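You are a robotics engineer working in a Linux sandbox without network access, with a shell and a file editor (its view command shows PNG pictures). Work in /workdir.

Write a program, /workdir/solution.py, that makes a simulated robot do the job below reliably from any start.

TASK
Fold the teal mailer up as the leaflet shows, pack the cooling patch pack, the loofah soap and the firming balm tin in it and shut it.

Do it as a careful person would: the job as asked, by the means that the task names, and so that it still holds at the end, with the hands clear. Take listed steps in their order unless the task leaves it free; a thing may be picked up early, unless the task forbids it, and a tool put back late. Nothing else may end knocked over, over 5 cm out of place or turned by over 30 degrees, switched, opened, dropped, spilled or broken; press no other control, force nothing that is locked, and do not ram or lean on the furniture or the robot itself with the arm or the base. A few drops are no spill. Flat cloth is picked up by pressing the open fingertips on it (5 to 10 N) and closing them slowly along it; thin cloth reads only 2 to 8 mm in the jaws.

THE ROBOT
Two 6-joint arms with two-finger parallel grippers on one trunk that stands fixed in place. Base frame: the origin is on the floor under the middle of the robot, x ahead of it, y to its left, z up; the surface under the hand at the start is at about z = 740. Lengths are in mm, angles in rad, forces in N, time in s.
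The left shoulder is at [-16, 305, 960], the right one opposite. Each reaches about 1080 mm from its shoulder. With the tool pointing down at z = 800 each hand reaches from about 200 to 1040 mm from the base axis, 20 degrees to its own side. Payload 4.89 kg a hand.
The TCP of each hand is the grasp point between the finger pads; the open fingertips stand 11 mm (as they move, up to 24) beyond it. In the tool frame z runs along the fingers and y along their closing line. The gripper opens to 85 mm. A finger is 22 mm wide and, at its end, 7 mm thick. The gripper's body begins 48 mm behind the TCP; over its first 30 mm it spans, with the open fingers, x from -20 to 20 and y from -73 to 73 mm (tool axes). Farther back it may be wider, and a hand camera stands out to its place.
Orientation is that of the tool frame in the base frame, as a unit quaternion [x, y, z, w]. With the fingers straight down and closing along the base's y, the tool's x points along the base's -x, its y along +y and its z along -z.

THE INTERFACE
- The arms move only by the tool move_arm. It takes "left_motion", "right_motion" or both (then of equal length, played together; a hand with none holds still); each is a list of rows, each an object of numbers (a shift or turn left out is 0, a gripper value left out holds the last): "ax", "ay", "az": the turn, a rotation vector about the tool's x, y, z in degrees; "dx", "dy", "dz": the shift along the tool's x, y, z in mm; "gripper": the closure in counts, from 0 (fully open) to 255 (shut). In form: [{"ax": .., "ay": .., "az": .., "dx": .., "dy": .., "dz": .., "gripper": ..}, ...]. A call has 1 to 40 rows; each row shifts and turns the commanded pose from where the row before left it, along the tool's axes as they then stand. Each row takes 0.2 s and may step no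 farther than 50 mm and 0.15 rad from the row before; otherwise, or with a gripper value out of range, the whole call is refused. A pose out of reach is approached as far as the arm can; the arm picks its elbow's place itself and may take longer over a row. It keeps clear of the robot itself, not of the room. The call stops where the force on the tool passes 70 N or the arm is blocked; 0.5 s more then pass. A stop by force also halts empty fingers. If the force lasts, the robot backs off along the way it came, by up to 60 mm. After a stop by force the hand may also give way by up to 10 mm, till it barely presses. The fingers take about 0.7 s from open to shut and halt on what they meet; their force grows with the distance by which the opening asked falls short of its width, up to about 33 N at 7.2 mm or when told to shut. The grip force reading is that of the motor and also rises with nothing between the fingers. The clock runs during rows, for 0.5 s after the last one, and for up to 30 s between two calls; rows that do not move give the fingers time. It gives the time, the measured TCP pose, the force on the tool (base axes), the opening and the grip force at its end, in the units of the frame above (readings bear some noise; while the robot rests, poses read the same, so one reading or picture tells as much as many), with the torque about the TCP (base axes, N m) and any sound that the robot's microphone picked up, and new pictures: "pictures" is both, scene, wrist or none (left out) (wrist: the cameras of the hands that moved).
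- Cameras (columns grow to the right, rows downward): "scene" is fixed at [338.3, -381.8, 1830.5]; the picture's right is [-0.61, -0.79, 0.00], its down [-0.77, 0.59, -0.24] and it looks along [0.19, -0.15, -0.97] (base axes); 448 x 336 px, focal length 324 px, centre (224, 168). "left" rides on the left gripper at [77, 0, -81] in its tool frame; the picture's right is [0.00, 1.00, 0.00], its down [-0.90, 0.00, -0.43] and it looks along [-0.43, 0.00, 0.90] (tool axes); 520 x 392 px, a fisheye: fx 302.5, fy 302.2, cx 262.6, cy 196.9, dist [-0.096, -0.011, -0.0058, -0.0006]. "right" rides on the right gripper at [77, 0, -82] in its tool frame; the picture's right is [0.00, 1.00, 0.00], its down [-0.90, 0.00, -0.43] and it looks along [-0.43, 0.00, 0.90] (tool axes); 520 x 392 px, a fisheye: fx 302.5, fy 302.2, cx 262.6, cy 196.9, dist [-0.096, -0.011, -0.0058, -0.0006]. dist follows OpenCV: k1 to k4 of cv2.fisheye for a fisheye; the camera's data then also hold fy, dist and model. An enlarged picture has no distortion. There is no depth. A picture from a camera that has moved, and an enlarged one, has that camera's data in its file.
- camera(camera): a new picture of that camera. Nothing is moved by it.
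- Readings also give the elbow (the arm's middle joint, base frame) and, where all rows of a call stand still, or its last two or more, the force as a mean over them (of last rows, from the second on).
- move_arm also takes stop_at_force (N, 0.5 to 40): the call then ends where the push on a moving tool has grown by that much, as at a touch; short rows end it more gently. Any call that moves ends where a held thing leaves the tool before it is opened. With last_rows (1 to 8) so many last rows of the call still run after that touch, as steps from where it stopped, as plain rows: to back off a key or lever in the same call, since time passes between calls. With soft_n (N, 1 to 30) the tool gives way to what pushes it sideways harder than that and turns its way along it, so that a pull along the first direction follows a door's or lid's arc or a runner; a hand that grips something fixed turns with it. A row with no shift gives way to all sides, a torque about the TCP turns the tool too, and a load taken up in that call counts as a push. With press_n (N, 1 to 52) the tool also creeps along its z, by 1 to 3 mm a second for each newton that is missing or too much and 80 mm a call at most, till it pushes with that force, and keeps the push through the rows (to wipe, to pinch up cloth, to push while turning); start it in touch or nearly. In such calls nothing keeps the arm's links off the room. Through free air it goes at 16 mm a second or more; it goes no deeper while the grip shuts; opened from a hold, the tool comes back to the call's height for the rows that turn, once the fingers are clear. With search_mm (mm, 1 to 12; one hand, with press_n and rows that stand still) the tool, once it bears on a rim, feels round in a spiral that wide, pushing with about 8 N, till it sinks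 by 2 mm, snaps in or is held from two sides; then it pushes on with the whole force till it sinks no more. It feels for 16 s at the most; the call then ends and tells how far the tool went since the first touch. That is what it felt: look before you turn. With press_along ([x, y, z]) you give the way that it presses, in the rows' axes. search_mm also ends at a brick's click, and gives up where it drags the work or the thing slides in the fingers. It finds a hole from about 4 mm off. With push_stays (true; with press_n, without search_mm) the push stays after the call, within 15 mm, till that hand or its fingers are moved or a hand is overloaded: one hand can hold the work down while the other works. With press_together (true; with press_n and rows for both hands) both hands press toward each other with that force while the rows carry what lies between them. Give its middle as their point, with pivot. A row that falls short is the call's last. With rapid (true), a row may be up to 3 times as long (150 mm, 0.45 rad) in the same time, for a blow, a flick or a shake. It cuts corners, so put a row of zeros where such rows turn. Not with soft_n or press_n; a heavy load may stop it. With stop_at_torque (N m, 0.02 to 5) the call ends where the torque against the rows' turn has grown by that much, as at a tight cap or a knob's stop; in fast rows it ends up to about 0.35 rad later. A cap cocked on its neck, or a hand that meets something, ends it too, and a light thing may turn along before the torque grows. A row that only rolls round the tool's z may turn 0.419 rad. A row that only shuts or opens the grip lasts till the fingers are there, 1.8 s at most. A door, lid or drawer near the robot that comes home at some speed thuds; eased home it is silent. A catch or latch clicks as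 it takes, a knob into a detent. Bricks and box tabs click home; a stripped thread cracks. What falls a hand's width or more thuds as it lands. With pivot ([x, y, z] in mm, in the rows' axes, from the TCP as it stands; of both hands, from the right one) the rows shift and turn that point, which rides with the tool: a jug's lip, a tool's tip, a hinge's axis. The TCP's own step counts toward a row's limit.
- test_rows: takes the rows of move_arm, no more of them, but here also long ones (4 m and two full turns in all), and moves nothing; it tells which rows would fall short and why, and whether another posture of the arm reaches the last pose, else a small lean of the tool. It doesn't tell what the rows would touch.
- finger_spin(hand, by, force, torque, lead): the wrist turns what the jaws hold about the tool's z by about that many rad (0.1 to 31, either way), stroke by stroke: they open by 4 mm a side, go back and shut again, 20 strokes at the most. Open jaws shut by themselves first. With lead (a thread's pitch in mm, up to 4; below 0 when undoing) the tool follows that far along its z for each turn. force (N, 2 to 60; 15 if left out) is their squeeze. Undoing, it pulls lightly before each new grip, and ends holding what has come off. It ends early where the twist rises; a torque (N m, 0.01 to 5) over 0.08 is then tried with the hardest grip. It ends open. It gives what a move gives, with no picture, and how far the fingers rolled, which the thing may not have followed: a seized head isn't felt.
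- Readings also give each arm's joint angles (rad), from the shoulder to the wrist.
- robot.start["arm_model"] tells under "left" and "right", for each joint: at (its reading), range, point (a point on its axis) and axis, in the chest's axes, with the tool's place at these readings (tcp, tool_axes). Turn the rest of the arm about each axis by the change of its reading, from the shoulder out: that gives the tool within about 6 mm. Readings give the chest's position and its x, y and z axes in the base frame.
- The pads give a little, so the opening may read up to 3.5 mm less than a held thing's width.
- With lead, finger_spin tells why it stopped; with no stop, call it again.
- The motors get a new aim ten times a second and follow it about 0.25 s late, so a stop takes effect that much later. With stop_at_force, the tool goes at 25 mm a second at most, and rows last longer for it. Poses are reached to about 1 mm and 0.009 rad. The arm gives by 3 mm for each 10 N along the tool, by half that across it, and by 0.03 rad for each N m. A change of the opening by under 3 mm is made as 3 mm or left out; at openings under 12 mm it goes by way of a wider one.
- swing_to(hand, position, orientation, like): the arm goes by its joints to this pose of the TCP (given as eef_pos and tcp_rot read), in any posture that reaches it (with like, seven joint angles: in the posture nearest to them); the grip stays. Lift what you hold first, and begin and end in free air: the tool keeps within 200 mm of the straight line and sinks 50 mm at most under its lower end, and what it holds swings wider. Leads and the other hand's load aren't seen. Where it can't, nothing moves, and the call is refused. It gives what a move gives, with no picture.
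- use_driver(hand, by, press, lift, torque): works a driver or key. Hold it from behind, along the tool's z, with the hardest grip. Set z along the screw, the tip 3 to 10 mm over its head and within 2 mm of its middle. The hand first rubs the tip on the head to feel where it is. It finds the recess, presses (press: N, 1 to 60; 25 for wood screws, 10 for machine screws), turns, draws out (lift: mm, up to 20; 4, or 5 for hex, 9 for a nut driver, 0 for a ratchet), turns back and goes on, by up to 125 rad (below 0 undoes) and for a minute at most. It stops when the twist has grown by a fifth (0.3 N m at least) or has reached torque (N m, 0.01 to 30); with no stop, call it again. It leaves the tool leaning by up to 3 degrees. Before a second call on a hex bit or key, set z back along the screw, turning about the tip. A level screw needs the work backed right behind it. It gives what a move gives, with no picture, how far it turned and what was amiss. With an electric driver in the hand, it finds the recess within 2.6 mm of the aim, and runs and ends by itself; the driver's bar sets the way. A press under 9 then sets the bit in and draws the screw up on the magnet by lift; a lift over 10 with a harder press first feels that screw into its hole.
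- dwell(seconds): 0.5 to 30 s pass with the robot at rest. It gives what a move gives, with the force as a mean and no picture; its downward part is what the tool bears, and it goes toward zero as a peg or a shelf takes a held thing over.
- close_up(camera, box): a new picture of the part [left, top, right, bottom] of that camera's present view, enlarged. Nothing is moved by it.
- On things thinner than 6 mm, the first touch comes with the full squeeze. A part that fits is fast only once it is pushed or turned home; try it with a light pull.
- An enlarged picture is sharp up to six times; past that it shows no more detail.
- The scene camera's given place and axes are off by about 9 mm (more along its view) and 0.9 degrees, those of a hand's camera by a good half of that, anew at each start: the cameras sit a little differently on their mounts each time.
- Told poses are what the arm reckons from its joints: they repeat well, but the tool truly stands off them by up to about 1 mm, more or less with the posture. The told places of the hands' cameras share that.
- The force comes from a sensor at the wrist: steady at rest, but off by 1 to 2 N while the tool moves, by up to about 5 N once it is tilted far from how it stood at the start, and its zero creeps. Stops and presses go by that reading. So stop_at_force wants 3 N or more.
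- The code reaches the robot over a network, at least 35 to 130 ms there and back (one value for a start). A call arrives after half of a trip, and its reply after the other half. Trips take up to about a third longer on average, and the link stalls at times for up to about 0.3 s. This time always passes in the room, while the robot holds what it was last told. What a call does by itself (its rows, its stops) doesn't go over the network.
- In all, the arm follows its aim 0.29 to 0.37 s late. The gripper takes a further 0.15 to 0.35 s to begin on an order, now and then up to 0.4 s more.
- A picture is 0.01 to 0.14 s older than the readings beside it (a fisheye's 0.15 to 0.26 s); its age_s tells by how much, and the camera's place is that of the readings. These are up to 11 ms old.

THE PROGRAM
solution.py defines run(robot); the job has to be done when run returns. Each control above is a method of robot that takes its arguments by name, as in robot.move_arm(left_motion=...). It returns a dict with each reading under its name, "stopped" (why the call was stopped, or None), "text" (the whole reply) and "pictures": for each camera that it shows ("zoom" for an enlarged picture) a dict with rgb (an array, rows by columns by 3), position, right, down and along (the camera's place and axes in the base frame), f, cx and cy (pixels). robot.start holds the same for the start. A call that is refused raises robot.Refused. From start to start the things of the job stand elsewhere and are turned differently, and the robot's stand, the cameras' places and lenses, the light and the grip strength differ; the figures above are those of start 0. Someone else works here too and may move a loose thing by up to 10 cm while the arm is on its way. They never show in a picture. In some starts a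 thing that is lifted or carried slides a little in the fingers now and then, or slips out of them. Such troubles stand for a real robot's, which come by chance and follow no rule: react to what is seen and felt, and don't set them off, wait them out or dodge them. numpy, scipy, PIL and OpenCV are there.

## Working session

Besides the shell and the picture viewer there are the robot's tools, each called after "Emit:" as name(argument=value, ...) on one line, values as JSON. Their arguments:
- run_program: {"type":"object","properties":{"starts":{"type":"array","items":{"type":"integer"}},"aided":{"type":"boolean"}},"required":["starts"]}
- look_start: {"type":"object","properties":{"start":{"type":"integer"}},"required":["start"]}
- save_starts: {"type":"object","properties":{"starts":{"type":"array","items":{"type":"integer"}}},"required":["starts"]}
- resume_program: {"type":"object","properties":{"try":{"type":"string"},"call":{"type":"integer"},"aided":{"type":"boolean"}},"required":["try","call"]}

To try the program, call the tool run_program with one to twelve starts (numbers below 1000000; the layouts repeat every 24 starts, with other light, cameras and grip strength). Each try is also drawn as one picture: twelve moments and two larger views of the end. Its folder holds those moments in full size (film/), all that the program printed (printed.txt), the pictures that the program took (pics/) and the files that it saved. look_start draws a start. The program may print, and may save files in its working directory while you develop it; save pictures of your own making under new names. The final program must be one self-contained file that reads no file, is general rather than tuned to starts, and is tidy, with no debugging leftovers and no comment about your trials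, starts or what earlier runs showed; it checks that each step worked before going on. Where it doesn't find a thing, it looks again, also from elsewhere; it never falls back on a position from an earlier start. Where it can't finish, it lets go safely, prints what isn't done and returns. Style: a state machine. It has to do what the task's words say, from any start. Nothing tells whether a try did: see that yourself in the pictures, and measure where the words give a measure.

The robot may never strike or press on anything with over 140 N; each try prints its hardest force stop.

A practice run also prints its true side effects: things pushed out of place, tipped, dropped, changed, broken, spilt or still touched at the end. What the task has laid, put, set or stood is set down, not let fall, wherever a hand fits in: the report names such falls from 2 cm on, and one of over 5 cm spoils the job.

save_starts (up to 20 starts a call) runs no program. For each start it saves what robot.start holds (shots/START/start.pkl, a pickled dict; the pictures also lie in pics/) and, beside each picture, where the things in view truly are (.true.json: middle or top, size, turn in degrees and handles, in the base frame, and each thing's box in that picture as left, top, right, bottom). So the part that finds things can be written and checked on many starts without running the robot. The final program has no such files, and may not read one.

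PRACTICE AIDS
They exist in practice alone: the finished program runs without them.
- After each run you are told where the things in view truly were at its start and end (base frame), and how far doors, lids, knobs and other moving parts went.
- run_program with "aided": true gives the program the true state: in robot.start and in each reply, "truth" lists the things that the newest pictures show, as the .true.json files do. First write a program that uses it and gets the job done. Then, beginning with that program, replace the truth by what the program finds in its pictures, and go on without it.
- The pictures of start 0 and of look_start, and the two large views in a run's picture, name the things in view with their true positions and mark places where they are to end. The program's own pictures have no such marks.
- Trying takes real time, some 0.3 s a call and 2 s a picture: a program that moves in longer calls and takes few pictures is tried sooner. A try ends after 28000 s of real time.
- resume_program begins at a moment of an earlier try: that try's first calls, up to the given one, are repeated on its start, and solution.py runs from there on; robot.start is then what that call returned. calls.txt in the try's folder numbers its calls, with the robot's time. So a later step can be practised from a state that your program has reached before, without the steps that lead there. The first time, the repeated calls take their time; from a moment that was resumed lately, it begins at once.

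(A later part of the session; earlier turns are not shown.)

```bash
cd /workdir && cat src/b_card.py src/e_poses.py
```

```text
# ---------------------------------------------------------------- the mailer
# Its frame: origin on the table under the middle of the base, y toward the lid, x to the right.
TABLE_Z = 740.0
CARD = 3.0                     # thickness
HINGE_Z = CARD / 2
HALF_DEPTH, WALL = 56.5, 61.0  # from the middle to the front and back creases; height of the walls
SIDE_X, TOP = 93.2, 6.7
EAR_X, WING_X = 90.0, 82.0
LID = 110.0
SIDES = {"left": -1, "right": 1}


def mirrored(half):
    return half + [(-x, y) for x, y in half[::-1] if x]


def cut_panels():
    """name: (the panel it hangs on, a point of its crease, the way it extends from there, its flat outline)."""
    panels = {
        "base": (None, (0, 0), (0, 1), mirrored([(SIDE_X, -56.5), (SIDE_X, 56.5)])),
        "front wall": ("base", (0, -56.5), (0, -1),
                       mirrored([(0, -107.5), (7, -110.4), (10, -117.5), (91, -117.5), (91, -56.5)])),
        "back wall": ("base", (0, 56.5), (0, 1), mirrored([(91, 56.5), (91, 117.5)])),
        "lid": ("back wall", (0, 117.5), (0, 1), mirrored([(83, 117.5), (83, 227.5)])),
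        "flap": ("lid", (0, 227.5), (0, 1),
                 mirrored([(77.5, 227.5), (77.5, 262), (75.5, 272), (71, 278), (64, 282.3), (55, 283.5)]))}
    ear = [(90, 59.8), (138, 59.8), (142.3, 63.5), (142.3, 100), (118, 114), (90, 116)]
    for side, s in SIDES.items():
        own = {
            "front ear": ("front wall", EAR_X, [(x, -y) for x, y in ear]),
            "back ear": ("back wall", EAR_X, ear),
            "wing": ("lid", WING_X, [(82, 120), (96, 124.5), (107.7, 133.5), (122.7, 150), (134.2, 166.8),
                                     (134.2, 203.5), (82, 221)]),
            "outer wall": ("base", SIDE_X, [(SIDE_X, -58.3), (154.3, -58.3), (154.3, 58.3), (SIDE_X, 58.3)]),
            "wall top": (f"{side} outer wall", 154.3, [(154.3, -56), (161, -56), (161, 56), (154.3, 56)]),
            "inner wall": (f"{side} wall top", 161, [(161, -55.5), (220, -51.7), (220, 51.7), (161, 55.5)])}
        for name, (parent, crease, outline) in own.items():
            panels[f"{side} {name}"] = (parent, (s * crease, 0), (s, 0), [(s * x, y) for x, y in outline])
    return panels


PANELS = cut_panels()
CREASES = list(PANELS)[1:]
OUTLINES = {name: np.array(panel[3], float) for name, panel in PANELS.items()}


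def folded(angles):
    """Each panel's turn and shift in the mailer's frame, for these crease angles (0 if left out)."""
    poses = {"base": (np.eye(3), np.zeros(3))}
    for name in CREASES:
        parent, crease, way, _ = PANELS[name]
        (rot, shift), crease = poses[parent], np.array([*crease, HINGE_Z])
        fold = turn((way[1], -way[0], 0), angles.get(name, 0.0))
        poses[name] = rot @ fold, shift + rot @ (crease - fold @ crease)
    return poses


def rim(outline, spacing=7.0):
    """Points along an outline, and the outward normal at each."""
    points, normals = [], []
    outward = np.sign(cv2.contourArea(outline.astype(np.float32), oriented=True))
    for a, b in zip(outline, np.roll(outline, -1, axis=0)):
        length = np.linalg.norm(b - a)
        count = max(1, round(length / spacing))
        points += [a + (b - a) * (k + 0.5) / count for k in range(count)]
        normals += [outward * np.array([b[1] - a[1], a[0] - b[0]]) / length] * count
    return np.array(points), np.array(normals)


def subdivided(outline, spacing=20.0):
    return np.array([a + (b - a) * t for a, b in zip(outline, np.roll(outline, -1, axis=0))
                     for t in span(0, 1, spacing / np.linalg.norm(b - a))])


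def at_height(points, z):
    return np.column_stack([points, np.broadcast_to(z, len(points))])


def flat_blank(cell, size):
    """A picture of the flat blank, its origin in the middle."""
    picture = np.zeros((size, size), np.uint8)
    for outline in OUTLINES.values():
        cv2.fillPoly(picture, [np.round(16 * (outline / cell + size // 2)).astype(np.int32)], 1, shift=4)
    return picture


RIMS = {name: rim(outline) for name, outline in OUTLINES.items()}
FACES = {name: subdivided(outline) for name, outline in OUTLINES.items()}


# ---------------------------------------------------------------- poses of the hands
# A pose is (place of the shut fingertips, attitude), perhaps with the jaws' opening.
LID_HINGE = np.array([0, HALF_DEPTH + 1, WALL + HINGE_Z])
OVERHANG_DEPTH = 72.0          # from the table's edge to the base's middle while the front wall sticks out


def drawn_back(pose, by):
    return pose[0] - by * pose[1][:, 2], pose[1]


def shifted(pose, frame, by):
    return pose[0] + frame.rot @ by, pose[1]


def reach_of_tips(width):
    """How far the fingertips stand behind their shut place at this opening."""
    return 57 * (1 - np.sqrt(1 - (max(width / 2 - 5, 0) / 57) ** 2))


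def upright(angle):
    """The vertical, tipped toward the mailer's front by this angle."""
    return np.array([0, -sin(angle), cos(angle)])


def at_rest(hand):
    return np.array([410.0, hand.axis[1] - 130 * hand.side, 1000.0]), attitude(), OPEN


def sighting(target, azimuth, tilt, distance):
    """The hand's camera looks at a target from `tilt` off the vertical toward `azimuth`, past the open fingers."""
    away = np.array([cos(azimuth), sin(azimuth), 0])
    rot = attitude(away[:2] * (tilt - 17.5), azimuth + 180)
    return target + distance * (sin(tilt) * away + cos(tilt) * UP) + rot @ (-77, 0, 81 + TIP), rot, OPEN


def easy_sighting(hand, target, distance, swung=0.0):
    """The steepest sighting that the arm reaches with ease, or None."""
    azimuth = np.angle(flat(hand.axis) - flat(target), deg=True) + swung
    poses = [sighting(target, azimuth, tilt, distance) for tilt in (18, 26, 34, 42, 50)]
    return next((pose for pose in poses if hand.ease(*pose[:2]) > 5), None)


def perch(box, hand):
    """Where a hand waits between steps and looks at the mailer."""
    return sighting(box.point(0, 10, 50), box.yaw - 90 + 75 * hand.side, 42, 350)


def over_box(box):
    return sighting(box.point(0, 0, 20), box.yaw - 90, 21, 245)


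def beside(box, side):
    return box.pose((230 * side, -30, 175), tool(25 * side, 0, 30 * side))


def pinning(box, x, y, z, rot):
    return box.pose(against((x, y, z), UP, rot), rot)


def on_base(box):
    return pinning(box, 25, -15, CARD, tool(20, -10))


def behind_front(box):
    return pinning(box, -15, 30, CARD, tool(28, 5, 90))


def on_side(box, side, x=135):
    return pinning(box, x * side, 0, CARD, tool(np.interp(x, (135, 165), (38, 22)) * side, 5, 90 * side))


def on_wall_top(box, side):
    return pinning(box, 99 * side, -5, WALL + CARD, tool(22 * side, 0, 90 * side))


def on_overhang(box):
    return box.pose((28, -HALF_DEPTH - WALL + 4.5, CARD), tool(0, 0, 90))


def behind_lid(box, angle):
    """The left finger bears the lid by its flap, at this angle round the back crease."""
    along, outward = np.array([0, cos(angle), sin(angle)]), np.array([0, sin(angle), -cos(angle)])
    return box.pose(np.array([-60, HALF_DEPTH, HINGE_Z]) + 200 * along + 14 * outward,
                    tool(-np.interp(angle, (22, 60), (65, 55)), 0, 90))


def behind_wall(box, angle, radius=54.0):
    """The left finger on the outer face of the back wall."""
    rot = tool(-22, 25, -90)
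    along, outward = np.array([0, cos(angle), sin(angle)]), np.array([0, sin(angle), -cos(angle)])
    return box.pose(against(np.array([10, HALF_DEPTH, HINGE_Z]) + radius * along + HINGE_Z * outward, outward, rot), rot)


def under_front(box, angle, lean=24.0):
    """The left finger carries the front wall round its crease; at first the wall's edge rides on the finger's side."""
    along, outward = np.array([0, -cos(angle), sin(angle)]), np.array([0, -sin(angle), -cos(angle)])
    edge = np.array([-32, -HALF_DEPTH, HINGE_Z]) + WALL * along + HINGE_Z * outward
    corner = edge - 17 * (upright(lean) if angle < 90 - lean else along)
    return box.pose(corner - TIP_HALF[0] * upright(lean - 90) - 2 * outward, tool(0, -lean, 180))


def on_front_wall(box, side, angle, x=30.0, lean=25.0, lift=0.0):
    """A hand grips the front wall, which stands at this angle."""
    tip = np.array([x * side, -HALF_DEPTH, HINGE_Z + lift]) + 26 * upright(90 - angle)
    return box.pose(tip, turn((1, 0, 0), 90 - angle) @ tool(lean * side, 0, 90 * side))


def on_ear(box, side, end, angle, clear=0.0):
    """A finger on the outer face of an ear (end: -1 front, 1 back) folded by this angle."""
    rot, wall = tool(45 * side, 0, 90 * side), box.angles["back wall" if end > 0 else "front wall"]
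    along, outward = np.array([side * cos(angle), -end * sin(angle), 0]), np.array([side * sin(angle), end * cos(angle), 0])
    touch = np.array([EAR_X * side, end * (HALF_DEPTH + 18 * cos(wall)), 18]) + 35 * along + (HINGE_Z + clear) * outward
    return box.pose(against(touch, outward, rot), rot)


def under_side(box, side, angle):
    """A finger bears a side's three panels, at this angle round their first crease."""
    lean, spin, y = (np.interp(angle, (15, 45, 100), v) for v in ((55, 55, 30), (-90, -90, 0), (-36, -25, -12)))
    x, z = np.array([SIDE_X, HINGE_Z]) + 108 * np.array([cos(angle), sin(angle)]) + 12 * np.array([sin(angle), -cos(angle)])
    return box.pose((x * side, y, max(z, 13)), tool(lean * side, 0, spin * side))


def over_side(box, side, angle):
    """The finger bends the inner wall in by this angle over the upright outer wall."""
    x, z = SIDE_X - 50 * sin(angle) + 9 * cos(angle), WALL + HINGE_Z + 50 * cos(angle) + 4 * sin(angle)
    return box.pose((x * side, -12, z), tool((30 - angle / 4) * side))


def astride_side(box, side, x, z, width):
    """The jaws stand astride a side, the inner pad's end at (x, z)."""
    rot = tool(0, -25)
    return *box.pose(np.array([(x + width / 2) * side, -12 - z / 5, z]) + reach_of_tips(width) * rot[:, 2], rot), width


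def pressing_top(box, side, z):
    """The other hand's fingertips, from across the box, on the top of a side."""
    return box.pose((91 * side, 22, z), tool(-33 * side, -5))


def at_flap(box, side, y, z):
    return box.pose((0, y, z), tool(30 * side))


def on_wing(box, side, angle, clear=0.0):
    rot = tool(45 * side)
    along, outward = np.array([side * cos(angle), -sin(angle), 0]), np.array([side * sin(angle), cos(angle), 0])
    touch = LID_HINGE + (WING_X * side, 0, 65) + 35 * along + (HINGE_Z + clear) * outward
    return box.pose(against(touch, outward, rot), rot)


def on_flap(box, lid, flap, out):
    """The left hand grips the flap, `out` from its crease."""
    return box.pose(LID_HINGE + LID * upright(lid) + out * upright(lid + flap), tool(0, -lid - flap, -90))


def astride_flap(box, lid, flap, lean, out, slack=0.0):
    """The left jaws stand astride the flap's crease: one pad on the lid, one on the flap, `out` from the crease."""
    crease, rot = LID_HINGE + LID * upright(lid), tool(0, -lean, -90)
    front = crease + out * upright(lid + flap) + HINGE_Z * upright(lid + flap - 90)
    across, normal = upright(lean - 90), upright(lid - 90)
    width = ((crease - front) @ normal + HINGE_Z + slack) / (across @ normal)
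    return *box.pose(front + across * width / 2 + reach_of_tips(width) * rot[:, 2], rot), width


def on_lid(box, lid, lean, width, deep=0.0):
    """The rear one of the open left fingers on the lid."""
    rot = tool(0, -lean, -90)
    touch = LID_HINGE + 80 * upright(lid) + (HINGE_Z - deep) * upright(lid - 90)
    return *box.pose(touch - upright(lean - 90) * width / 2 + reach_of_tips(width) * rot[:, 2], rot), width


def grasp_of(good, hand):
    """A frame at a good with y pointing away from the arm, and the least lean at which the arm reaches it."""
    away = np.angle(flat(good.place.origin) - flat(hand.axis), deg=True)
    frame = Frame(good.place.origin, away - 90 + (0 if good.is_round else wrap(good.place.yaw - away, 180)))
    eases = {lean: hand.ease(*frame.pose((0, 0, 75), tool(0, -lean))) for lean in range(10, 56, 4)}
    lean = max(eases, key=lambda lean: min(eases[lean], 20) - lean / 100)
    return frame, lean, eases[lean]


def room(arms, table, poses):
    """The least margin that these poses (hand, pose) leave to the arms' limits and to the things at the back."""
    margins = []
    for hand, (tip, rot, *_) in poses:
        wrist = tip - WRIST * rot[:, 2]
        margins += [hand.ease(tip, rot), 2 * (FREE_DEPTH - 60 - table.local(wrist)[1]),
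                    abs(flat(wrist - arms.on(-hand.side).axis)) - 320]
    return min(margins)


def edge_station(arms, table):
    """Where the blank lies, its front wall over the table's edge, while both long walls are folded."""
    def merit(box):
        left = [shifted(behind_lid(box, 10), box, (-100, 0, 10)), behind_lid(box, 60), behind_lid(box, 135),
                under_front(box, 0), behind_wall(box, 68), perch(box, arms.left)]
        right = [on_overhang(box), on_base(box), on_side(box, 1, 165), perch(box, arms.right)]
        poses = [(arms.left, pose) for pose in left] + [(arms.right, pose) for pose in right]
        x = table.local(box.origin)[0]
        return min(room(arms, table, poses), 2 * (x - 120), 100) + x / 1000

    return max((Mailer(table.point(x, OVERHANG_DEPTH, 0), table.yaw) for x in range(130, 800, 10)), key=merit)


def work_station(arms, table, first):
    """Where both hands get at the mailer from its sides; as near its first station as may be."""
    def merit(box):
        pins = min(table.local(box.point(135 * side, 0, 0))[:2].min() for side in (-1, 1))
        corners = min(table.local(box.point(SIDE_X * side, -HALF_DEPTH, 0))[:2].min() for side in (-1, 1))
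        poses = [(hand, pose) for hand in arms.both for pose in (
            shifted(under_side(box, hand.side, 8), box, (45 * hand.side, 0, 0)),
            pressing_top(box, -hand.side, 85), on_ear(box, hand.side, -1, 0), over_box(box))]
        poses.append((arms.left, at_flap(box, -1, 130, 265)))
        trunk = on_flap(box, -18, 90, 14)
        margin = min(room(arms, table, poses), 2 * pins - 20, 2 * corners - 20, drawn_back(trunk, WRIST)[0][0] - 220, 65)
        return margin - np.linalg.norm(box.origin - first.origin) / 30 - abs(box.yaw - first.yaw) / 5

    x, walls = table.local(first.origin)[0], {"front wall": 80, "back wall": 80}
    return max((Mailer(table.point(x + along, depth, 0), table.yaw + turned, walls) for along in range(-40, 161, 20)
                for depth in range(100, 261, 20) for turned in range(-40, 1, 8)), key=merit)
```

```bash
cd /workdir && cat src/c_vision.py src/d_slide.py
```

```text
# ---------------------------------------------------------------- seeing
MAP_CORNER, MAP_CELL, MAP_SHAPE = np.array([100.0, -1250.0]), 4.0, (530, 310)
TABLE_WIDTH, FREE_DEPTH = 1200.0, 440.0                  # the strip of the table in front of the stands
MOUNT_DOUBT = np.array([4.0, 4.0, 4.0, 0.5, 0.5, 0.5])   # mm and degrees, in a camera's own axes


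class View:
    """One picture, its colours sorted, and its camera. `mount` corrects the camera's told place."""

    def __init__(self, name, picture, mount):
        self.name, self.picture, self.mount = name, picture, mount
        self.position = np.array(picture["position"], float)
        self.axes = np.array([picture["right"], picture["down"], picture["along"]], float)
        self.rgb = picture["rgb"].astype(np.float32)
        red, green, blue = cv2.split(cv2.GaussianBlur(self.rgb, (0, 0), 0.8))
        self.greenness = cv2.GaussianBlur(self.rgb[..., 1] - self.rgb[..., 0], (0, 0), 0.6)
        self.teal = (green > 1.35 * red + 5) & (blue > 0.8 * green) & (blue < 1.15 * green + 3)
        least, most = np.minimum(np.minimum(red, green), blue), np.maximum(np.maximum(red, green), blue)
        self.bright = np.percentile(least, 92)
        self.pale = (least > 0.45 * self.bright) & (most < 1.35 * least) & (green > 0.9 * blue)
        self.colours = {
            "blue": (blue > 1.35 * red + 12) & (blue > 1.17 * green + 4) & (green > red + 4),
            "yellow": (red > 1.7 * blue + 18) & (green > 1.25 * blue + 8) & (red > 1.1 * green),
            "purple": (red > 1.25 * green + 12) & (blue > 1.35 * green + 20)}

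    def pixels(self, points, mount=None):
        mount, lens = self.mount if mount is None else mount, self.picture
        x, y, z = np.moveaxis(((points - self.position) @ self.axes.T - mount[:3]) @ turn(mount[3:], 1.0), -1, 0)
        if lens.get("model") == "fisheye":
            off_axis = np.hypot(x, y) + 1e-9
            angle = np.arctan2(off_axis, z)
            bent = np.polyval([*lens["dist"][::-1], 1.0], np.minimum(angle, 1.2) ** 2)
            scale = angle * bent / off_axis
        else:
            scale = 1 / np.maximum(z, 1.0)
        return np.stack([lens["f"] * scale * x + lens["cx"], lens.get("fy", lens["f"]) * scale * y + lens["cy"]], -1)

    @staticmethod
    def sample(image, pixels):
        """The image's values at an array of pixels with two leading axes; 0 outside."""
        return cv2.remap(image.astype(np.float32), pixels.astype(np.float32), None, cv2.INTER_LINEAR)

    def fill(self, faces):
        """The pixels that these flat faces cover."""
        covered = np.zeros(self.teal.shape, np.uint8)
        for face in faces:
            cv2.fillPoly(covered, [np.round(16 * self.pixels(face).clip(-2000, 2000)).astype(np.int32)], 1, shift=4)
        return covered > 0

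    def from_above(self, image, height=0.0):
        """The image laid out on the map of the table's plane."""
        rows, columns = np.indices(MAP_SHAPE)
        x, y = np.moveaxis(MAP_CORNER + MAP_CELL * np.stack([columns, rows], -1), -1, 0)
        return self.sample(image, self.pixels(np.stack([x, y, np.full(x.shape, TABLE_Z + height)], -1)))

    def step_down(self, image, pixels, normals, reach, beyond=None):
        """Along each normal: how far from the pixel the image falls most steeply (nan if nowhere), and by how much."""
        offsets = np.arange(-reach - 3, reach + 3.1, 0.5)
        lines = pixels[:, None] + offsets[:, None] * normals[:, None]
        values = self.sample(image, lines)
        fall = values[:, 3:-9] - values[:, 9:-3]
        fall *= self.sample(np.ones(image.shape), lines[:, 12:]) > 0.99
        if beyond is not None:
            fall *= beyond(lines)
        best, rows = (fall * (1 - 0.4 * np.abs(offsets[6:-6]) / reach)).argmax(1), np.arange(len(pixels))
        around = values[rows[:, None], best[:, None] + np.arange(13)]
        slopes = (around[:, :-1] - around[:, 1:]).clip(0) ** 2
        place = offsets[best] + 0.25 + 0.5 * (slopes @ np.arange(12)) / (slopes.sum(1) + 1e-9)
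        return np.where(fall[rows, best] > 0, place, np.nan), fall[rows, best]


def unit(vectors):
    return vectors / (np.linalg.norm(vectors, axis=-1, keepdims=True) + 1e-9)


def improve(misses, values, prior, doubts, scale):
    """Robust Gauss-Newton steps for the values that have a doubt. Returns the values and their remaining doubts."""
    free, left = np.flatnonzero(doubts), np.zeros(len(values))
    values, miss = values.copy(), misses(values)
    slopes = np.array([(misses(values + 0.05 * np.eye(len(values))[k]) - miss) / 0.05 for k in free])
    step = np.zeros(len(free))
    for _ in range(6):
        weights = 1 / (1 + ((miss + step @ slopes) / scale) ** 2) ** 2
        spread = np.linalg.inv((slopes * weights) @ slopes.T + np.diag(doubts[free] ** -2.0))
        step = spread @ ((prior - values)[free] / doubts[free] ** 2 - slopes @ (weights * miss))
    values[free] += step
    left[free] = np.sqrt(np.diag(spread))
    return values, left


class Mailer(Frame):
    """The mailer's place and the angles of its creases."""

    def __init__(self, origin, yaw, angles=None):
        super().__init__((origin[0], origin[1], TABLE_Z), wrap(yaw))
        self.angles = dict(angles or {})

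    def bent(self, angles):
        return Mailer(self.origin, self.yaw, {**self.angles, **angles})

    def panels(self):
        return {name: (self.rot @ rot, self.point(shift)) for name, (rot, shift) in folded(self.angles).items()}

    def covers(self, view):
        return view.fill(at_height(FACES[name], z) @ rot.T + shift
                         for name, (rot, shift) in self.panels().items() for z in (0, CARD))

    def explains(self, views):
        """Pixels of teal that it covers in the views, less those of the table that it covers."""
        return sum(int(view.teal[covered].sum()) - int(view.pale[covered].sum())
                   for view in views for covered in [self.covers(view)])

    def scanned(self, views, crease):
        """The mailer with this crease at whatever angle suits the views best, the present one if they don't tell."""
        now = self.angles.get(crease, 0.0)
        angle = max([now, *range(0, 121, 8)], key=lambda a: self.bent({crease: a}).explains(views) - 5 * abs(a - now))
        return self.bent({crease: angle})

    def searched(self, views):
        """The mailer moved to where it suits the views best."""
        best = self
        for step in (48, 48, 24, 24, 12, 12, 6):
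            moves = step * np.vstack([np.zeros(3), np.eye(3), -np.eye(3)])
            best = max((Mailer(best.origin + (x, y, 0), best.yaw + turned / 3, best.angles) for x, y, turned in moves),
                       key=lambda moved: moved.explains(views))
        return best

    def skyline(self, view, reach):
        """Points of its edges that stand against the table: panels, flat places, normals and the pixels seen."""
        panels, names, points, pixels, normals = self.panels(), [], [], [], []
        for name, (rot, shift) in panels.items():
            own, outward = RIMS[name]
            own = at_height(own, CARD if (view.position - shift) @ rot[:, 2] > HINGE_Z else 0.0)
            here = view.pixels(own @ rot.T + shift)
            along = unit(view.pixels((own + at_height(outward[:, ::-1] * (1, -1), 0)) @ rot.T + shift) - here)
            across = along[:, ::-1] * (1, -1)
            out = view.pixels((own + at_height(outward, 0)) @ rot.T + shift) - here
            names += [name] * len(own)
            points.append(own)
            pixels.append(here)
            normals.append(across * np.sign((across * out).sum(1, keepdims=True)))
        names, points, pixels, normals = np.array(names), np.vstack(points), np.vstack(pixels), np.vstack(normals)
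        probes = pixels[:, None] + np.array([4.5, 8.0])[:, None] * normals[:, None]
        free = view.sample(self.covers(view), probes).max(1) < 0.2

        def teal_to_table(lines):
            teal, pale = view.sample(view.teal, lines), view.sample(view.pale, lines + 1.5 * normals[:, None])
            return (teal[:, :-12] > 0.5) & (pale[:, 12:] > 0.5)

        offsets, _ = view.step_down(view.greenness, pixels, normals, reach, teal_to_table)
        found = free & np.isfinite(offsets)
        return names[found], points[found], normals[found], (pixels + offsets[:, None] * normals)[found]

    def fitted(self, views, doubts, reaches=(24, 12, 6, 3), mounts=False):
        """The mailer moved and bent, within the doubts of its creases, till its edges lie on those in the views.

        With `mounts` the cameras' mounts are fitted too. Its `doubts` then tell how well each value is known."""
        names, cameras = list(doubts), sorted({view.name for view in views})
        first = {camera: 3 + len(names) + 6 * k for k, camera in enumerate(cameras)}
        prior = np.concatenate([[*self.origin[:2], self.yaw], [self.angles.get(name, 0.0) for name in names],
                                np.zeros(6 * len(cameras))])
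        spread = np.concatenate([[30.0, 30.0, 15.0], list(doubts.values()), np.tile(MOUNT_DOUBT * mounts, len(cameras))])
        values = prior.copy()
        for view in views:
            values[first[view.name]:][:6] = view.mount

        def mailer(v):
            return Mailer(v[:2], v[2], {**self.angles, **dict(zip(names, v[3:]))})

        def misses(v):
            panels, out = mailer(v).panels(), []
            for view, (owners, points, normals, seen) in zip(views, edges):
                places = np.zeros_like(points)
                for name in set(owners):
                    places[owners == name] = points[owners == name] @ panels[name][0].T + panels[name][1]
                out.append(((view.pixels(places, v[first[view.name]:][:6]) - seen) * normals).sum(1))
            return np.concatenate(out)

        for reach in reaches:
            edges = [mailer(values).skyline(view, reach) for view in views]
            values, left = improve(misses, values, prior, spread, max(reach / 2, 1.5))
            for view in views:
                view.mount = values[first[view.name]:][:6]
        result = mailer(values)
        result.doubts = dict(zip(["x", "y", "yaw"] + names, left))
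        close = np.abs(misses(values)) < 1.5
        result.agreeing, result.agreement = int(close.sum()), close.sum() / (len(close) + 1)
        return result


def find_blank(views):
    """The flat blank, roughly, wherever it lies on the map; None if it isn't seen."""
    teal = sum(view.from_above(view.teal, CARD) for view in views)
    pale = sum(view.from_above(view.pale, CARD) for view in views)
    evidence, size = np.clip(2 * teal - pale, -1, 1), 161
    blank = flat_blank(MAP_CELL, size).astype(np.float32)
    ring = cv2.dilate(blank, np.ones((11, 11))) - blank
    padded, best = cv2.copyMakeBorder(evidence, *[size // 2] * 4, cv2.BORDER_CONSTANT), (-np.inf,)
    for yaw in range(-180, 180, 4):
        pattern = cv2.warpAffine(blank - 0.5 * ring, cv2.getRotationMatrix2D((size // 2,) * 2, -yaw, 1), (size, size))
        _, score, _, cell = cv2.minMaxLoc(cv2.matchTemplate(padded, pattern, cv2.TM_CCORR))
        best = max(best, (score, cell, yaw))
    return Mailer(MAP_CORNER + MAP_CELL * np.array(best[1]), best[2]) if best[0] > 0.55 * blank.sum() else None


def find_table(views, on_it):
    """The table's frame, roughly: origin at its near left corner, x along the near edge. `on_it` is a point on it."""
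    seen = sum(view.from_above(np.ones(view.teal.shape)) for view in views)
    top = sum(view.from_above(view.pale | view.teal) for view in views)
    level = np.where(seen > 0.5, 2 * (top > 0.4 * seen) - 1, 0).astype(np.float32)
    along, depths, best = np.arange(-900, 500, MAP_CELL), np.arange(-520, 440, MAP_CELL), (-np.inf,)
    for yaw in range(-130, 0):
        frame = Frame(on_it, yaw)
        grid = frame.origin[:2] + along[:, None] * frame.rot[:2, 0] + depths[:, None, None] * frame.rot[:2, 1]
        strip = View.sample(level, (grid - MAP_CORNER) / MAP_CELL)
        rise = rises(strip[:, np.abs(along) < 500].sum(1)) * (depths < 0)
        best = max(best, (rise.max(), yaw, rise.argmax(), strip), key=lambda found: found[0])
    strength, yaw, row, strip = best
    rise = rises(strip[row + 4:row + 100].sum(0)) * (along < -100)
    corner = along[rise.argmax()] if rise.max() > 250 else along[0]
    return Frame(Frame(on_it, yaw).point(corner, depths[row], 0), yaw) if strength > 600 else None


def rises(values, width=5):
    return np.convolve(values, [1] * width + [0] + [-1] * width, "same")


def fit_table(table, views, near, reaches=(16, 8, 4)):
    """The table's frame set to its near edge as seen within 300 mm of a point; None if the edge isn't seen there."""
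    middle = table.local(near)[0]
    points = np.array([(x, 0, 0) for x in np.arange(max(middle - 300, 20), middle + 300, 6.0)])

    def frame(v):
        return Frame(Frame(table.point(middle, v[0], 0), table.yaw + v[1]).point(-middle, 0, 0), table.yaw + v[1])

    def misses(v):
        return np.concatenate([((view.pixels(frame(v).point(points[found])) - seen[found]) * normals[found]).sum(1)
                               for view, (found, normals, seen) in zip(views, edges)])

    values = np.zeros(2)
    for reach in reaches:
        edges = []
        for view in views:
            pixels = view.pixels(frame(values).point(points))
            normals = unit(view.pixels(frame(values).point(points + (1, 0, 0))) - pixels)[:, ::-1] * (1, -1)
            normals *= np.sign(((view.pixels(frame(values).point(points - (0, 1, 0))) - pixels) * normals).sum(1))[:, None]
            offsets, fall = view.step_down(view.rgb[..., 1], pixels, normals, reach, lambda lines: (
                (view.sample(view.pale, lines[:, :-12]) > 0.5) & (view.sample(view.teal, lines[:, 12:]) < 0.5)))
            edges.append((fall > 0.2 * view.bright, normals, pixels + offsets[:, None] * normals))
        values, _ = improve(misses, values, np.zeros(2), np.array([30.0, 3.0]), reach / 3)
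    return frame(values) if (np.abs(misses(values)) < 1.5).sum() >= 20 else None


class Good:
    """One of the things to be packed. Cartons have coloured sides and a band of that colour along one edge."""

    def __init__(self, name, colour, length, width, height, is_round=False):
        self.name, self.colour, self.is_round = name, colour, is_round
        self.length, self.width, self.height = length, width, height
        self.place = None          # a Frame under its middle, x along its length
        self.parked, self.inside, self.nudges = False, False, 0

    def coloured(self, place):
        a, b, h = self.length / 2, self.width / 2, self.height
        if self.is_round:
            return [place.point([((a - 2) * cos(t), (a - 2) * sin(t), h) for t in range(0, 360, 15)])]
        corners = [(a, b), (-a, b), (-a, -b), (a, -b)]
        return [place.point([(a, b, h), (-a, b, h), (-a, b / 2, h), (a, b / 2, h)])] + [
            place.point([(*p, 0), (*q, 0), (*q, h), (*p, h)]) for p, q in zip(corners, corners[1:] + corners[:1])]

    def picture(self, view, place):
        """The pixels that show its colour."""
        faces = self.coloured(place)
        return view.fill(face for face in faces
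                         if np.cross(face[1] - face[0], face[2] - face[1]) @ (view.position - face[0]) > 0)

    def spotted(self, view, table):
        """Middles of the patches of its colour and size on the free part of the table, the likeliest first."""
        mask = cv2.dilate((view.from_above(view.colours[self.colour], self.height) > 0.4).astype(np.uint8), None)
        _, _, stats, middles = cv2.connectedComponentsWithStats(mask)
        found = []
        for (_, _, wide, high, area), middle in zip(stats[1:], middles[1:]):
            point = np.append(MAP_CORNER + MAP_CELL * middle, TABLE_Z)
            x, depth, _ = table.local(point)
            if area > 35 and max(wide, high) * MAP_CELL < 135 and 0 < x < TABLE_WIDTH and 0 < depth < FREE_DEPTH + 30:
                found.append((area, point))
        return [point for _, point in sorted(found, key=lambda patch: -patch[0])]

    def fitted(self, view, near, floor=TABLE_Z):
        """Its place, from a close view of the patch of its colour near a point; None if that doesn't look like it."""
        around = view.fill([np.array([(near[0] + 70 * cos(t), near[1] + 70 * sin(t), floor + self.height / 2)
                                      for t in range(0, 360, 30)])])
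        mask = cv2.morphologyEx((view.colours[self.colour] & around).astype(np.uint8), cv2.MORPH_CLOSE, np.ones((5, 5))) > 0
        if mask.sum() < 60:
            return None
        grey = view.rgb[..., 1]
        lettered = cv2.morphologyEx(grey, cv2.MORPH_BLACKHAT, np.ones((7, 7))) > 0.12 * cv2.dilate(grey, np.ones((7, 7)))

        def frame(v):
            return Frame((v[0], v[1], floor), v[2])

        def score(v):
            drawn = self.picture(view, frame(v))
            return (drawn & mask).sum() / (drawn | mask).sum()

        def lettering(v):
            text = frame(v).point([(x, y, self.height) for x, y in ((-22, -16), (22, -16), (22, 7), (-22, 7))])
            return (lettered & view.fill([text])).sum() / (view.fill([text]).sum() + 1)

        def centred(yaw):
            v = np.array([near[0], near[1], yaw])
            for _ in range(2):
                top = frame(v).point(0, 0, self.height)
                slopes = view.pixels(top + np.eye(3)[:2]) - view.pixels(top)
                drawn = np.argwhere(self.picture(view, frame(v)))
                if len(drawn):
                    v[:2] += np.linalg.solve(slopes.T, (np.argwhere(mask).mean(0) - drawn.mean(0))[::-1])
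            return v

        def climbed(v):
            best = score(v)
            for step in (4.0, 4.0, 2.0, 2.0, 1.0, 1.0, 0.5):
                for change in step * np.vstack([np.eye(3), -np.eye(3)]):
                    if (new := score(v + change)) > best:
                        best, v = new, v + change
            return best + 0.7 * lettering(v) * (not self.is_round), best, v

        starts = sorted(map(centred, [0.0] if self.is_round else np.arange(0.0, 360, 12)), key=score)[-5:]
        _, likeness, v = max(map(climbed, starts), key=lambda result: result[0])
        return frame(v) if likeness > 0.4 else None


def goods():
    return [Good("cooling patch pack", "blue", 75, 46, 18), Good("firming balm tin", "purple", 49, 49, 19, True),
            Good("loofah soap", "yellow", 66, 44, 20)]


# ---------------------------------------------------------------- sliding the blank
FRICTION_MIDDLE, FRICTION_RADIUS = 55j, 140.0
# Hollow corners of the outline: where a fingertip sits, the way it comes in, the ways it can push (degrees).
NOOKS = [(153.3 - 65.8j, 135, (95, 115, 135, 155, 175)), (153.3 + 65.8j, 225, (185, 205, 225, 245, 265)),
         (124 + 124j, 190, (160, 180, 200, 220, 240)), (90 + 234j, 215, (185, 200, 220, 240))]
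NOOKS += [(-seat.conjugate(), 180 - entry, tuple(180 - way for way in ways)) for seat, entry, ways in NOOKS]
STROKE = np.concatenate([np.arange(0.0, 40, 5), np.arange(40.0, 361, 10)])


def heading(degrees):
    return np.exp(1j * np.radians(degrees))


def flat(p):
    return complex(p[0], p[1])


def solid(c, height):
    return np.array([c.real, c.imag, TABLE_Z + height])


def gap_to_blank(places, gaps=cv2.distanceTransform(1 - flat_blank(4.0, 321), cv2.DIST_L2, 5) * 4.0):
    """Distance from places in the mailer's frame to the flat blank."""
    column, row = (np.clip(np.round(v / 4.0 + 160), 0, 320).astype(int) for v in (places.real, places.imag))
    return gaps[row, column]


class Slider:
    """Plans fingertip pushes on the flat blank. Places in the table's plane are complex numbers."""

    def __init__(self, arms, table, obstacles, goal):
        self.arms, self.table, self.goal, self.obstacles = arms, table, goal, [flat(p) for p in obstacles]
        self.strokes = [(seat, entry, way) for seat, entry, ways in NOOKS for way in ways]
        self.seats = np.array([[seat] for seat, _, _ in self.strokes])
        ways = heading(np.array([[way] for _, _, way in self.strokes]))
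        spin = ((self.seats - FRICTION_MIDDLE).conjugate() * ways).imag / FRICTION_RADIUS ** 2 + 1e-9
        pivot = FRICTION_MIDDLE + 1j * ways / spin
        self.turns = np.exp(1j * np.sign(spin) * STROKE / np.abs(self.seats - pivot))
        self.shifts = pivot * (1 - self.turns)
        self.hull = cv2.convexHull(np.vstack(list(OUTLINES.values())).astype(np.float32))[:, 0] @ np.array([1, 1j])

    def in_table(self, c):
        return (c - flat(self.table.origin)) * heading(-self.table.yaw)

    def trouble(self, place, facing):
        """How far the blank in these poses is into the back of the table, toward an edge or into a thing."""
        deepest = self.in_table(place[..., None] + facing[..., None] * self.hull).imag.max(-1)
        middle = self.in_table(place + facing * FRICTION_MIDDLE)
        out = [deepest - FREE_DEPTH + 10, 90 - middle.imag, 110 - middle.real]
        return np.array(out + [65 - gap_to_blank((p - place) / facing) for p in self.obstacles]).clip(0)

    def in_reach(self, hand, finger):
        reach = np.abs(finger - flat(hand.axis))
        return (reach > 345) & (reach < 930) & (np.abs(finger - flat(self.arms.on(-hand.side).axis)) > 420)

    def successors(self, place, facing):
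        places, facings = place + facing * self.shifts, facing * self.turns
        trouble = self.trouble(places, facings)
        fine = (trouble <= trouble[:, :, :1] + 2).all(0)
        finger = places + facings * self.seats
        on_table = self.in_table(finger)
        fine &= (on_table.imag > 25) & (on_table.imag < FREE_DEPTH - 45) & (on_table.real > 35)
        for p in self.obstacles:
            fine &= np.abs(finger - p) > 90
        by_hand = np.logical_and.accumulate([fine & self.in_reach(hand, finger) for hand in self.arms.both], axis=2)
        by_hand[:, :, 0] = False
        return places, facings, by_hand.any(0)

    def miss(self, place, facing):
        """How far off the goal a pose is; the place along the table's edge matters least."""
        off = (place - flat(self.goal.origin)) * heading(-self.goal.yaw)
        turned = np.angle(facing / heading(self.goal.yaw), deg=True)
        return np.sqrt((np.abs(off.real) - 12).clip(0) ** 2 * 0.25 + off.imag ** 2 + (2.5 * turned) ** 2)

    def plan(self, now, near):
        """The first push of the shortest series that brings the blank near the goal: (stroke, steps) or None."""
        beam = [(flat(now.origin), heading(now.yaw), None)]
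        best = (self.miss(*beam[0][:2]) - 1, None)
        for depth in range(7):
            found = []
            for place, facing, first in beam:
                places, facings, fine = self.successors(place, facing)
                miss = self.miss(places, facings)
                found += [(miss[k, n], places[k, n], facings[k, n], first or (k, n)) for k, n in np.argwhere(fine)]
            found.sort(key=lambda node: node[0])
            if found and found[0][0] + 3 * depth < best[0]:
                best = (found[0][0] + 3 * depth, found[0][3])
            if not found or found[0][0] < near:
                break
            cells, grain = {}, np.clip(found[0][0] / 3, 6, 35)
            for _, place, facing, first in found:
                cell = round(place.real / grain), round(place.imag / grain), round(np.angle(facing) * 175 / grain)
                cells.setdefault(cell, (place, facing, first))
                if len(cells) == 80:
                    break
            beam = list(cells.values())
        return best[1]

    def finger_path(self, now, stroke, steps):
        """Where the fingertip comes down, its way from the nook on, and the blank's heading along that way."""
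        seat, entry, _ = self.strokes[stroke]
        place, facing = flat(now.origin), heading(now.yaw)
        way = place + facing * (self.shifts[stroke, :steps + 1] + self.turns[stroke, :steps + 1] * seat)
        yaws = now.yaw + np.degrees(np.unwrap(np.angle(self.turns[stroke, :steps + 1])))
        return place + facing * (seat - 22 * heading(entry)), way, yaws
```

Emit:
run_program(starts=[9,0], aided=true)

```text
start 9: the program ran to its end; ended at 359 s after 157 calls; force stops 0; side effects: none; picture: runs/047_start9/film.png
truly, at the start (base frame, mm): teal mailer middle [734.0, 91.0, 741.0], turned -19.0 degrees; cooling patch pack middle [563.0, 356.0, 749.0], turned 53.0 degrees; teal mailer inside top [735.0, 94.0, 743.0], turned -19.0 degrees; loofah soap middle [419.0, 309.0, 750.0], turned -97.0 degrees; firming balm tin middle [1046.0, -174.0, 749.0], turned 58.0 degrees; wiring chart middle [768.0, 598.0, 873.0], turned 135.0 degrees; teal mailer front wall middle [705.0, 9.0, 741.0], turned to 0.0 degrees (shut 90.0, open 0.0); teal mailer left front ear middle [597.0, 48.0, 741.0], turned to -0.0 degrees (shut 90.0, open 0.0); teal mailer left lid wing middle [693.0, 289.0, 741.0], turned to 0.0 degrees (shut 90.0, open 0.0); teal mailer right front ear middle [814.0, -28.0, 741.0], turned to -0.0 degrees (shut 90.0, open 0.0); teal mailer tuck flap middle [818.0, 331.0, 741.0], turned to -0.0 degrees (shut 90.0, open 0.0); teal mailer left outer wall middle [617.0, 132.0, 741.0], turned to -0.0 degrees (shut 90.0, open 0.0); teal mailer left wall top middle [585.0, 143.0, 741.0], turned to 0.0 degrees (shut 90.0, open 0.0); teal mailer left back ear middle [654.0, 210.0, 741.0], turned to 0.0 degrees (shut 90.0, open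 0.0); teal mailer lid middle [791.0, 253.0, 741.0], turned to -0.0 degrees (shut 90.0, open 0.0); teal mailer right outer wall middle [851.0, 50.0, 741.0], turned to -0.0 degrees (shut 90.0, open 0.0)
truly, at the end (base frame, mm): teal mailer middle [640.0, 67.0, 742.0], turned -44.0 degrees; cooling patch pack middle [571.0, 431.0, 749.0], turned 0.0 degrees; teal mailer inside top [643.0, 70.0, 743.0], turned -44.0 degrees; loofah soap middle [525.0, 504.0, 750.0], turned 21.0 degrees; firming balm tin middle [1046.0, -174.0, 749.0], turned 58.0 degrees; teal mailer front wall middle [579.0, 5.0, 741.0], turned to -0.9 degrees (shut 90.0, open 0.0); teal mailer left lid wing middle [685.0, 264.0, 742.0], turned to 0.6 degrees (shut 90.0, open 0.0); teal mailer right front ear middle [663.0, -75.0, 742.0], turned to 0.2 degrees (shut 90.0, open 0.0); wiring chart middle [768.0, 598.0, 873.0], turned 135.0 degrees; teal mailer tuck flap middle [817.0, 249.0, 742.0], turned to -0.1 degrees (shut 90.0, open 0.0); teal mailer left front ear middle [498.0, 85.0, 741.0], turned to 0.2 degrees (shut 90.0, open 0.0); teal mailer right outer wall middle [729.0, -20.0, 742.0], turned to 0.0 degrees (shut 90.0, open 0.0); teal mailer left back ear middle [617.0, 208.0, 742.0], turned to 0.0 degrees (shut 90.0, open 0.0); teal mailer lid middle [760.0, 191.0, 742.0], turned to 0.1 degrees (shut 90.0, open 0.0); teal mailer right wall top middle [753.0, -43.0, 742.0], turned to 0.2 degrees (shut 90.0, open 0.0); teal mailer left outer wall middle [551.0, 153.0, 742.0], turned to 0.0 degrees (shut 90.0, open 0.0)
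truly, parts that move: teal mailer front wall turns from 90 (shut) to 0 (open) degrees: 0 at the start, -3.5 to 0 on the way, -0.9 at the end; teal mailer left front ear turns from 90 (shut) to 0 (open) degrees: -0 at the start, -0 to 0.2 on the way, 0.2 at the end; teal mailer left lid wing turns from 90 (shut) to 0 (open) degrees: 0 at the start, 0 to 1.3 on the way, 0.6 at the end; teal mailer right front ear turns from 90 (shut) to 0 (open) degrees: -0 at the start, -0 to 0.2 on the way, 0.2 at the end; teal mailer tuck flap turns from 90 (shut) to 0 (open) degrees: -0 at the start, -0.1 to 0.8 on the way, -0.1 at the end; teal mailer left outer wall turns from 90 (shut) to 0 (open) degrees: -0 at the start, -0.1 to 0.2 on the way, 0 at the end; teal mailer left wall top turns from 90 (shut) to 0 (open) degrees: 0 at the start, 0 to 0.2 on the way, 0.1 at the end; teal mailer left back ear turns from 90 (shut) to 0 (open) degrees: 0 at the start, 0 to 0.2 on the way, 0 at the end
stopped in row 5 (left hand): the arm was blocked (forearm on something outside); the commanded pose is now th
Setback while trying to lift the back wall: stopped in row 5 (left hand): the arm was blocked (forearm on something outside); the commanded pose is now the measured one
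#97 t=219 LIFT_BACK
  #100 see at [641.2  68. ] -44.2 n=319 0.99 err [ 0.1 -1.3] -0.2 FW-5/-1 LIW3/0 RIW3/0
   #103 STOP stopped in row 5 (left hand): the arm was blocked (forearm on something outside); the commanded pose is now th
Setback while trying to lift the back wall: stopped in row 5 (left hand): the arm was blocked (forearm on something outside); the commanded pose is now the measured one
#109 t=248 LIFT_BACK
  #112 see at [640.9  68.7] -44.0 n=316 0.99 err [-0.5 -1. ] -0.0 FW-5/-1 LIW4/0 ROW-3/-0 RIW4/0
   #115 STOP stopped in row 5 (left hand): the arm was blocked (forearm on something outside); the commanded pose is now th
Setback while trying to lift the back wall: stopped in row 5 (left hand): the arm was blocked (forearm on something outside); the commanded pose is now the measured one
#121 t=276 LIFT_BACK
  #124 see at [640.5  68. ] -44.0 n=315 0.99 err [-0.4 -0.3] 0.0 FW-5/-1 LOW-3/0 LWT3/0 LIW5/0 ROW-3/0 RWT3/0 RIW5/0
   #127 STOP stopped in row 5 (left hand): the arm was blocked; the commanded pose is now the measured one
Setback while trying to lift the back wall: stopped in row 5 (left hand): the arm was blocked; the commanded pose is now the measured one
#133 t=304 LIFT_BACK
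  #136 see at [639.8  67.3] -44.0 n=317 0.99 err [-0.4 -1.3] -0.0 FW-5/-1 LOW-4/0 LWT4/0 LIW5/0 ROW-4/0 RWT3/0 RIW5/0
   #139 STOP stopped in row 5 (left hand): the arm was blocked; the commanded pose is now the measured one
Setback while trying to lift the back wall: stopped in row 5 (left hand): the arm was blocked; the commanded pose is now the measured one
#145 t=331 LIFT_BACK
  #148 see at [639.6  66.8] -44.0 n=318 0.98 err [-0.2 -0.5] -0.0 FW-5/-1 LOW-4/-0 LWT4/0 LIW6/0 ROW-4/-0 RWT3/0 RIW5/0
   #151 STOP stopped in row 5 (left hand): the arm was blocked; the commanded pose is now the measured one
Setback while trying to lift the back wall: stopped in row 5 (left hand): the arm was blocked; the commanded pose is now the measured one
Not done: lift the back wall; fold the front wall up; fold the back wall up; move the mailer clear of the table's edge; fold the four ears in; roll both sides over till they lock; pack the goods; fold the lid's wings in; bend the flap; shut the lid
cpu 8

start 0: the program ran to its end; ended at 320 s after 135 calls; force stops 0; side effects: none; picture: runs/047_start0/film.png
truly, at the start (base frame, mm): teal mailer middle [440.0, -509.0, 741.0], turned -79.0 degrees; cooling patch pack middle [679.0, -121.0, 749.0], turned 96.0 degrees; teal mailer inside top [444.0, -508.0, 743.0], turned -79.0 degrees; loofah soap middle [416.0, -99.0, 750.0], turned 50.0 degrees; firming balm tin middle [506.0, -909.0, 749.0], turned 130.0 degrees; teal mailer front wall middle [355.0, -525.0, 741.0], turned to 0.0 degrees (shut 90.0, open 0.0); teal mailer back wall middle [526.0, -493.0, 741.0], turned to -0.0 degrees (shut 90.0, open 0.0); teal mailer right outer wall middle [463.0, -631.0, 741.0], turned to -0.0 degrees (shut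 90.0, open 0.0); teal mailer right front ear middle [377.0, -637.0, 741.0], turned to -0.0 degrees (shut 90.0, open 0.0); teal mailer left outer wall middle [418.0, -387.0, 741.0], turned to -0.0 degrees (shut 90.0, open 0.0); teal mailer left front ear middle [335.0, -412.0, 741.0], turned to -0.0 degrees (shut 90.0, open 0.0); teal mailer right back ear middle [546.0, -606.0, 741.0], turned to 0.0 degrees (shut 90.0, open 0.0); teal mailer right wall top middle [469.0, -664.0, 741.0], turned to 0.0 degrees (shut 90.0, open 0.0); teal mailer left back ear middle [504.0, -380.0, 741.0], turned to 0.0 degrees (shut 90.0, open 0.0); teal mailer left wall top middle [412.0, -354.0, 741.0], turned to 0.0 degrees (shut 90.0, open 0.0); teal mailer right inner wall middle [476.0, -697.0, 741.0], turned to 0.0 degrees (shut 90.0, open 0.0)
truly, at the end (base frame, mm): teal mailer middle [393.0, -62.0, 742.0], turned -91.0 degrees; cooling patch pack middle [697.0, -709.0, 749.0], turned -26.0 degrees; teal mailer inside top [397.0, -62.0, 743.0], turned -91.0 degrees; loofah soap middle [668.0, -859.0, 750.0], turned -36.0 degrees; firming balm tin middle [506.0, -909.0, 749.0], turned 130.0 degrees; teal mailer tuck flap middle [471.0, -62.0, 938.0], turned to 1.2 degrees (shut 90.0, open 0.0); teal mailer left lid wing middle [464.0, 42.0, 857.0], turned to 0.3 degrees (shut 90.0, open 0.0); teal mailer right lid wing middle [462.0, -167.0, 857.0], turned to 0.0 degrees (shut 90.0, open 0.0); teal mailer lid middle [463.0, -62.0, 857.0], turned to 1.1 degrees (shut 90.0, open 0.0); teal mailer right front ear middle [332.0, -176.0, 770.0], turned to -1.0 degrees (shut 90.0, open 0.0); teal mailer left front ear middle [334.0, 54.0, 770.0], turned to -1.0 degrees (shut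 90.0, open 0.0); teal mailer left back ear middle [454.0, 53.0, 770.0], turned to -0.7 degrees (shut 90.0, open 0.0); teal mailer right back ear middle [452.0, -177.0, 770.0], turned to -0.7 degrees (shut 90.0, open 0.0); teal mailer left outer wall middle [394.0, 62.0, 742.0], turned to 0.0 degrees (shut 90.0, open 0.0); teal mailer right outer wall middle [392.0, -186.0, 742.0], turned to 0.1 degrees (shut 90.0, open 0.0); teal mailer left wall top middle [394.0, 96.0, 742.0], turned to -0.1 degrees (shut 90.0, open 0.0)
truly, parts that move: teal mailer front wall turns from 90 (shut) to 0 (open) degrees: 0 at the start, -3.1 to 141.8 on the way, 83.3 at the end; teal mailer back wall turns from 90 (shut) to 0 (open) degrees: -0 at the start, -0.3 to 142.8 on the way, 82.7 at the end; teal mailer right outer wall turns from 90 (shut) to 0 (open) degrees: -0 at the start, -0 to 0.2 on the way, 0.1 at the end; teal mailer right front ear turns from 90 (shut) to 0 (open) degrees: -0 at the start, -14.3 to -0 on the way, -1 at the end; teal mailer left outer wall turns from 90 (shut) to 0 (open) degrees: -0 at the start, -0 to -0 on the way, 0 at the end; teal mailer left front ear turns from 90 (shut) to 0 (open) degrees: -0 at the start, -14.3 to -0 on the way, -1 at the end; teal mailer right back ear turns from 90 (shut) to 0 (open) degrees: 0 at the start, -13.9 to 0 on the way, -0.7 at the end; teal mailer right wall top turns from 90 (shut) to 0 (open) degrees: 0 at the start, -0.6 to 0.1 on the way, -0.5 at the end
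#0 t=0 SURVEY
  #10 see at [ 439.9 -508.9] -79.1 n=543 0.97 err [-0.1 -0.1] -0.1
  mount right [0.47, -1.34, -4.76, -0.37, -0.07, -0.06] 3
#12 t=19 CLEAR
  #14 blue [ 679.2 -120.1] 97 err [0.2 0.9] 1 z 749.0
  #16 blue [ 676.2 -120.3] 100 err [-2.8  0.7] 4 z 749.0
#25 t=46 CLEAR
  #27 yellow [416.6 -98.6] 50 err [0.6 0.4] 0 z 750.0
  #29 yellow [415.9 -98.3] 50 err [-0.1  0.7] 0 z 750.0
#38 t=74 CLEAR
#38 t=74 SLIDE
  #40 see at [ 440.  -508.8] -79.1 n=208 0.98 err [-0.2  0.1] -0.1
#44 t=88 SLIDE
  #46 see at [ 401.8 -438.6] -94.6 n=169 0.93 err [-0.3 -1.2] 0.4
#51 t=106 SLIDE
  #53 see at [ 405.2 -225.3] -96.5 n=148 0.95 err [-0.6 -0.8] 0.5
#57 t=121 SLIDE
  #59 see at [404.5 -88.9] -97.3 n=143 0.99 err [ 0.1 -1.5] -0.3
#63 t=132 SLIDE
  #65 see at [396.7 -76.5] -99.4 n=130 0.98 err [-0.2 -1.3] 0.6
#69 t=144 SLIDE
  #71 see at [390.7 -56.9] -90.0 n=131 0.98 err [-0.1 -1.3] 0.0
  #78 see at [391.2 -56.6] -90.6 n=426 0.97 err [-0.4 -0.8] -0.6
  mount left [1.5, -2.3, -14.75, -0.09, -0.04, -0.05] 3
#78 t=161 LIFT_BACK
  #81 see at [391.5 -56.9] -90.2 n=275 0.99 err [-0.1 -0.5] -0.2
#91 t=197 LIFT_BACK
  #94 see at [390.7 -57.3] -90.6 n=198 0.98 err [-0.7 -0.3] 0.4 BW38/37
#94 t=200 FRONT_WALL
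   #98 TXT left hand out of reach, approached as far as the arm can: row 4 (row 4: the arm would meet the robot's body; short by 3.0 mm and 0.0 rad)
Setback while trying to fold the front wall up: a pose is out of reach
   #103 STOP stopped in row 3 (right hand): the held thing left the tool; the commanded pose is now the measured one
#105 t=226 FRONT_WALL
  #108 see at [391.6 -61. ] -90.6 n=202 0.98 err [ 0.1 -0.4] 0.4 BW38/37
#117 t=262 FRONT_WALL
  #120 see at [392.2 -60.9] -90.6 n=191 0.91 err [-0.1 -0.8] 0.4 FW96/83 BW38/37
#120 t=267 BACK_WALL
#132 t=317 BACK_WALL
  #135 see at [391.9 -61.3] -90.6 n=104 0.85 err [-0.7 -1.1] 0.4 FW84/83 BW83/83
cpu 8
```

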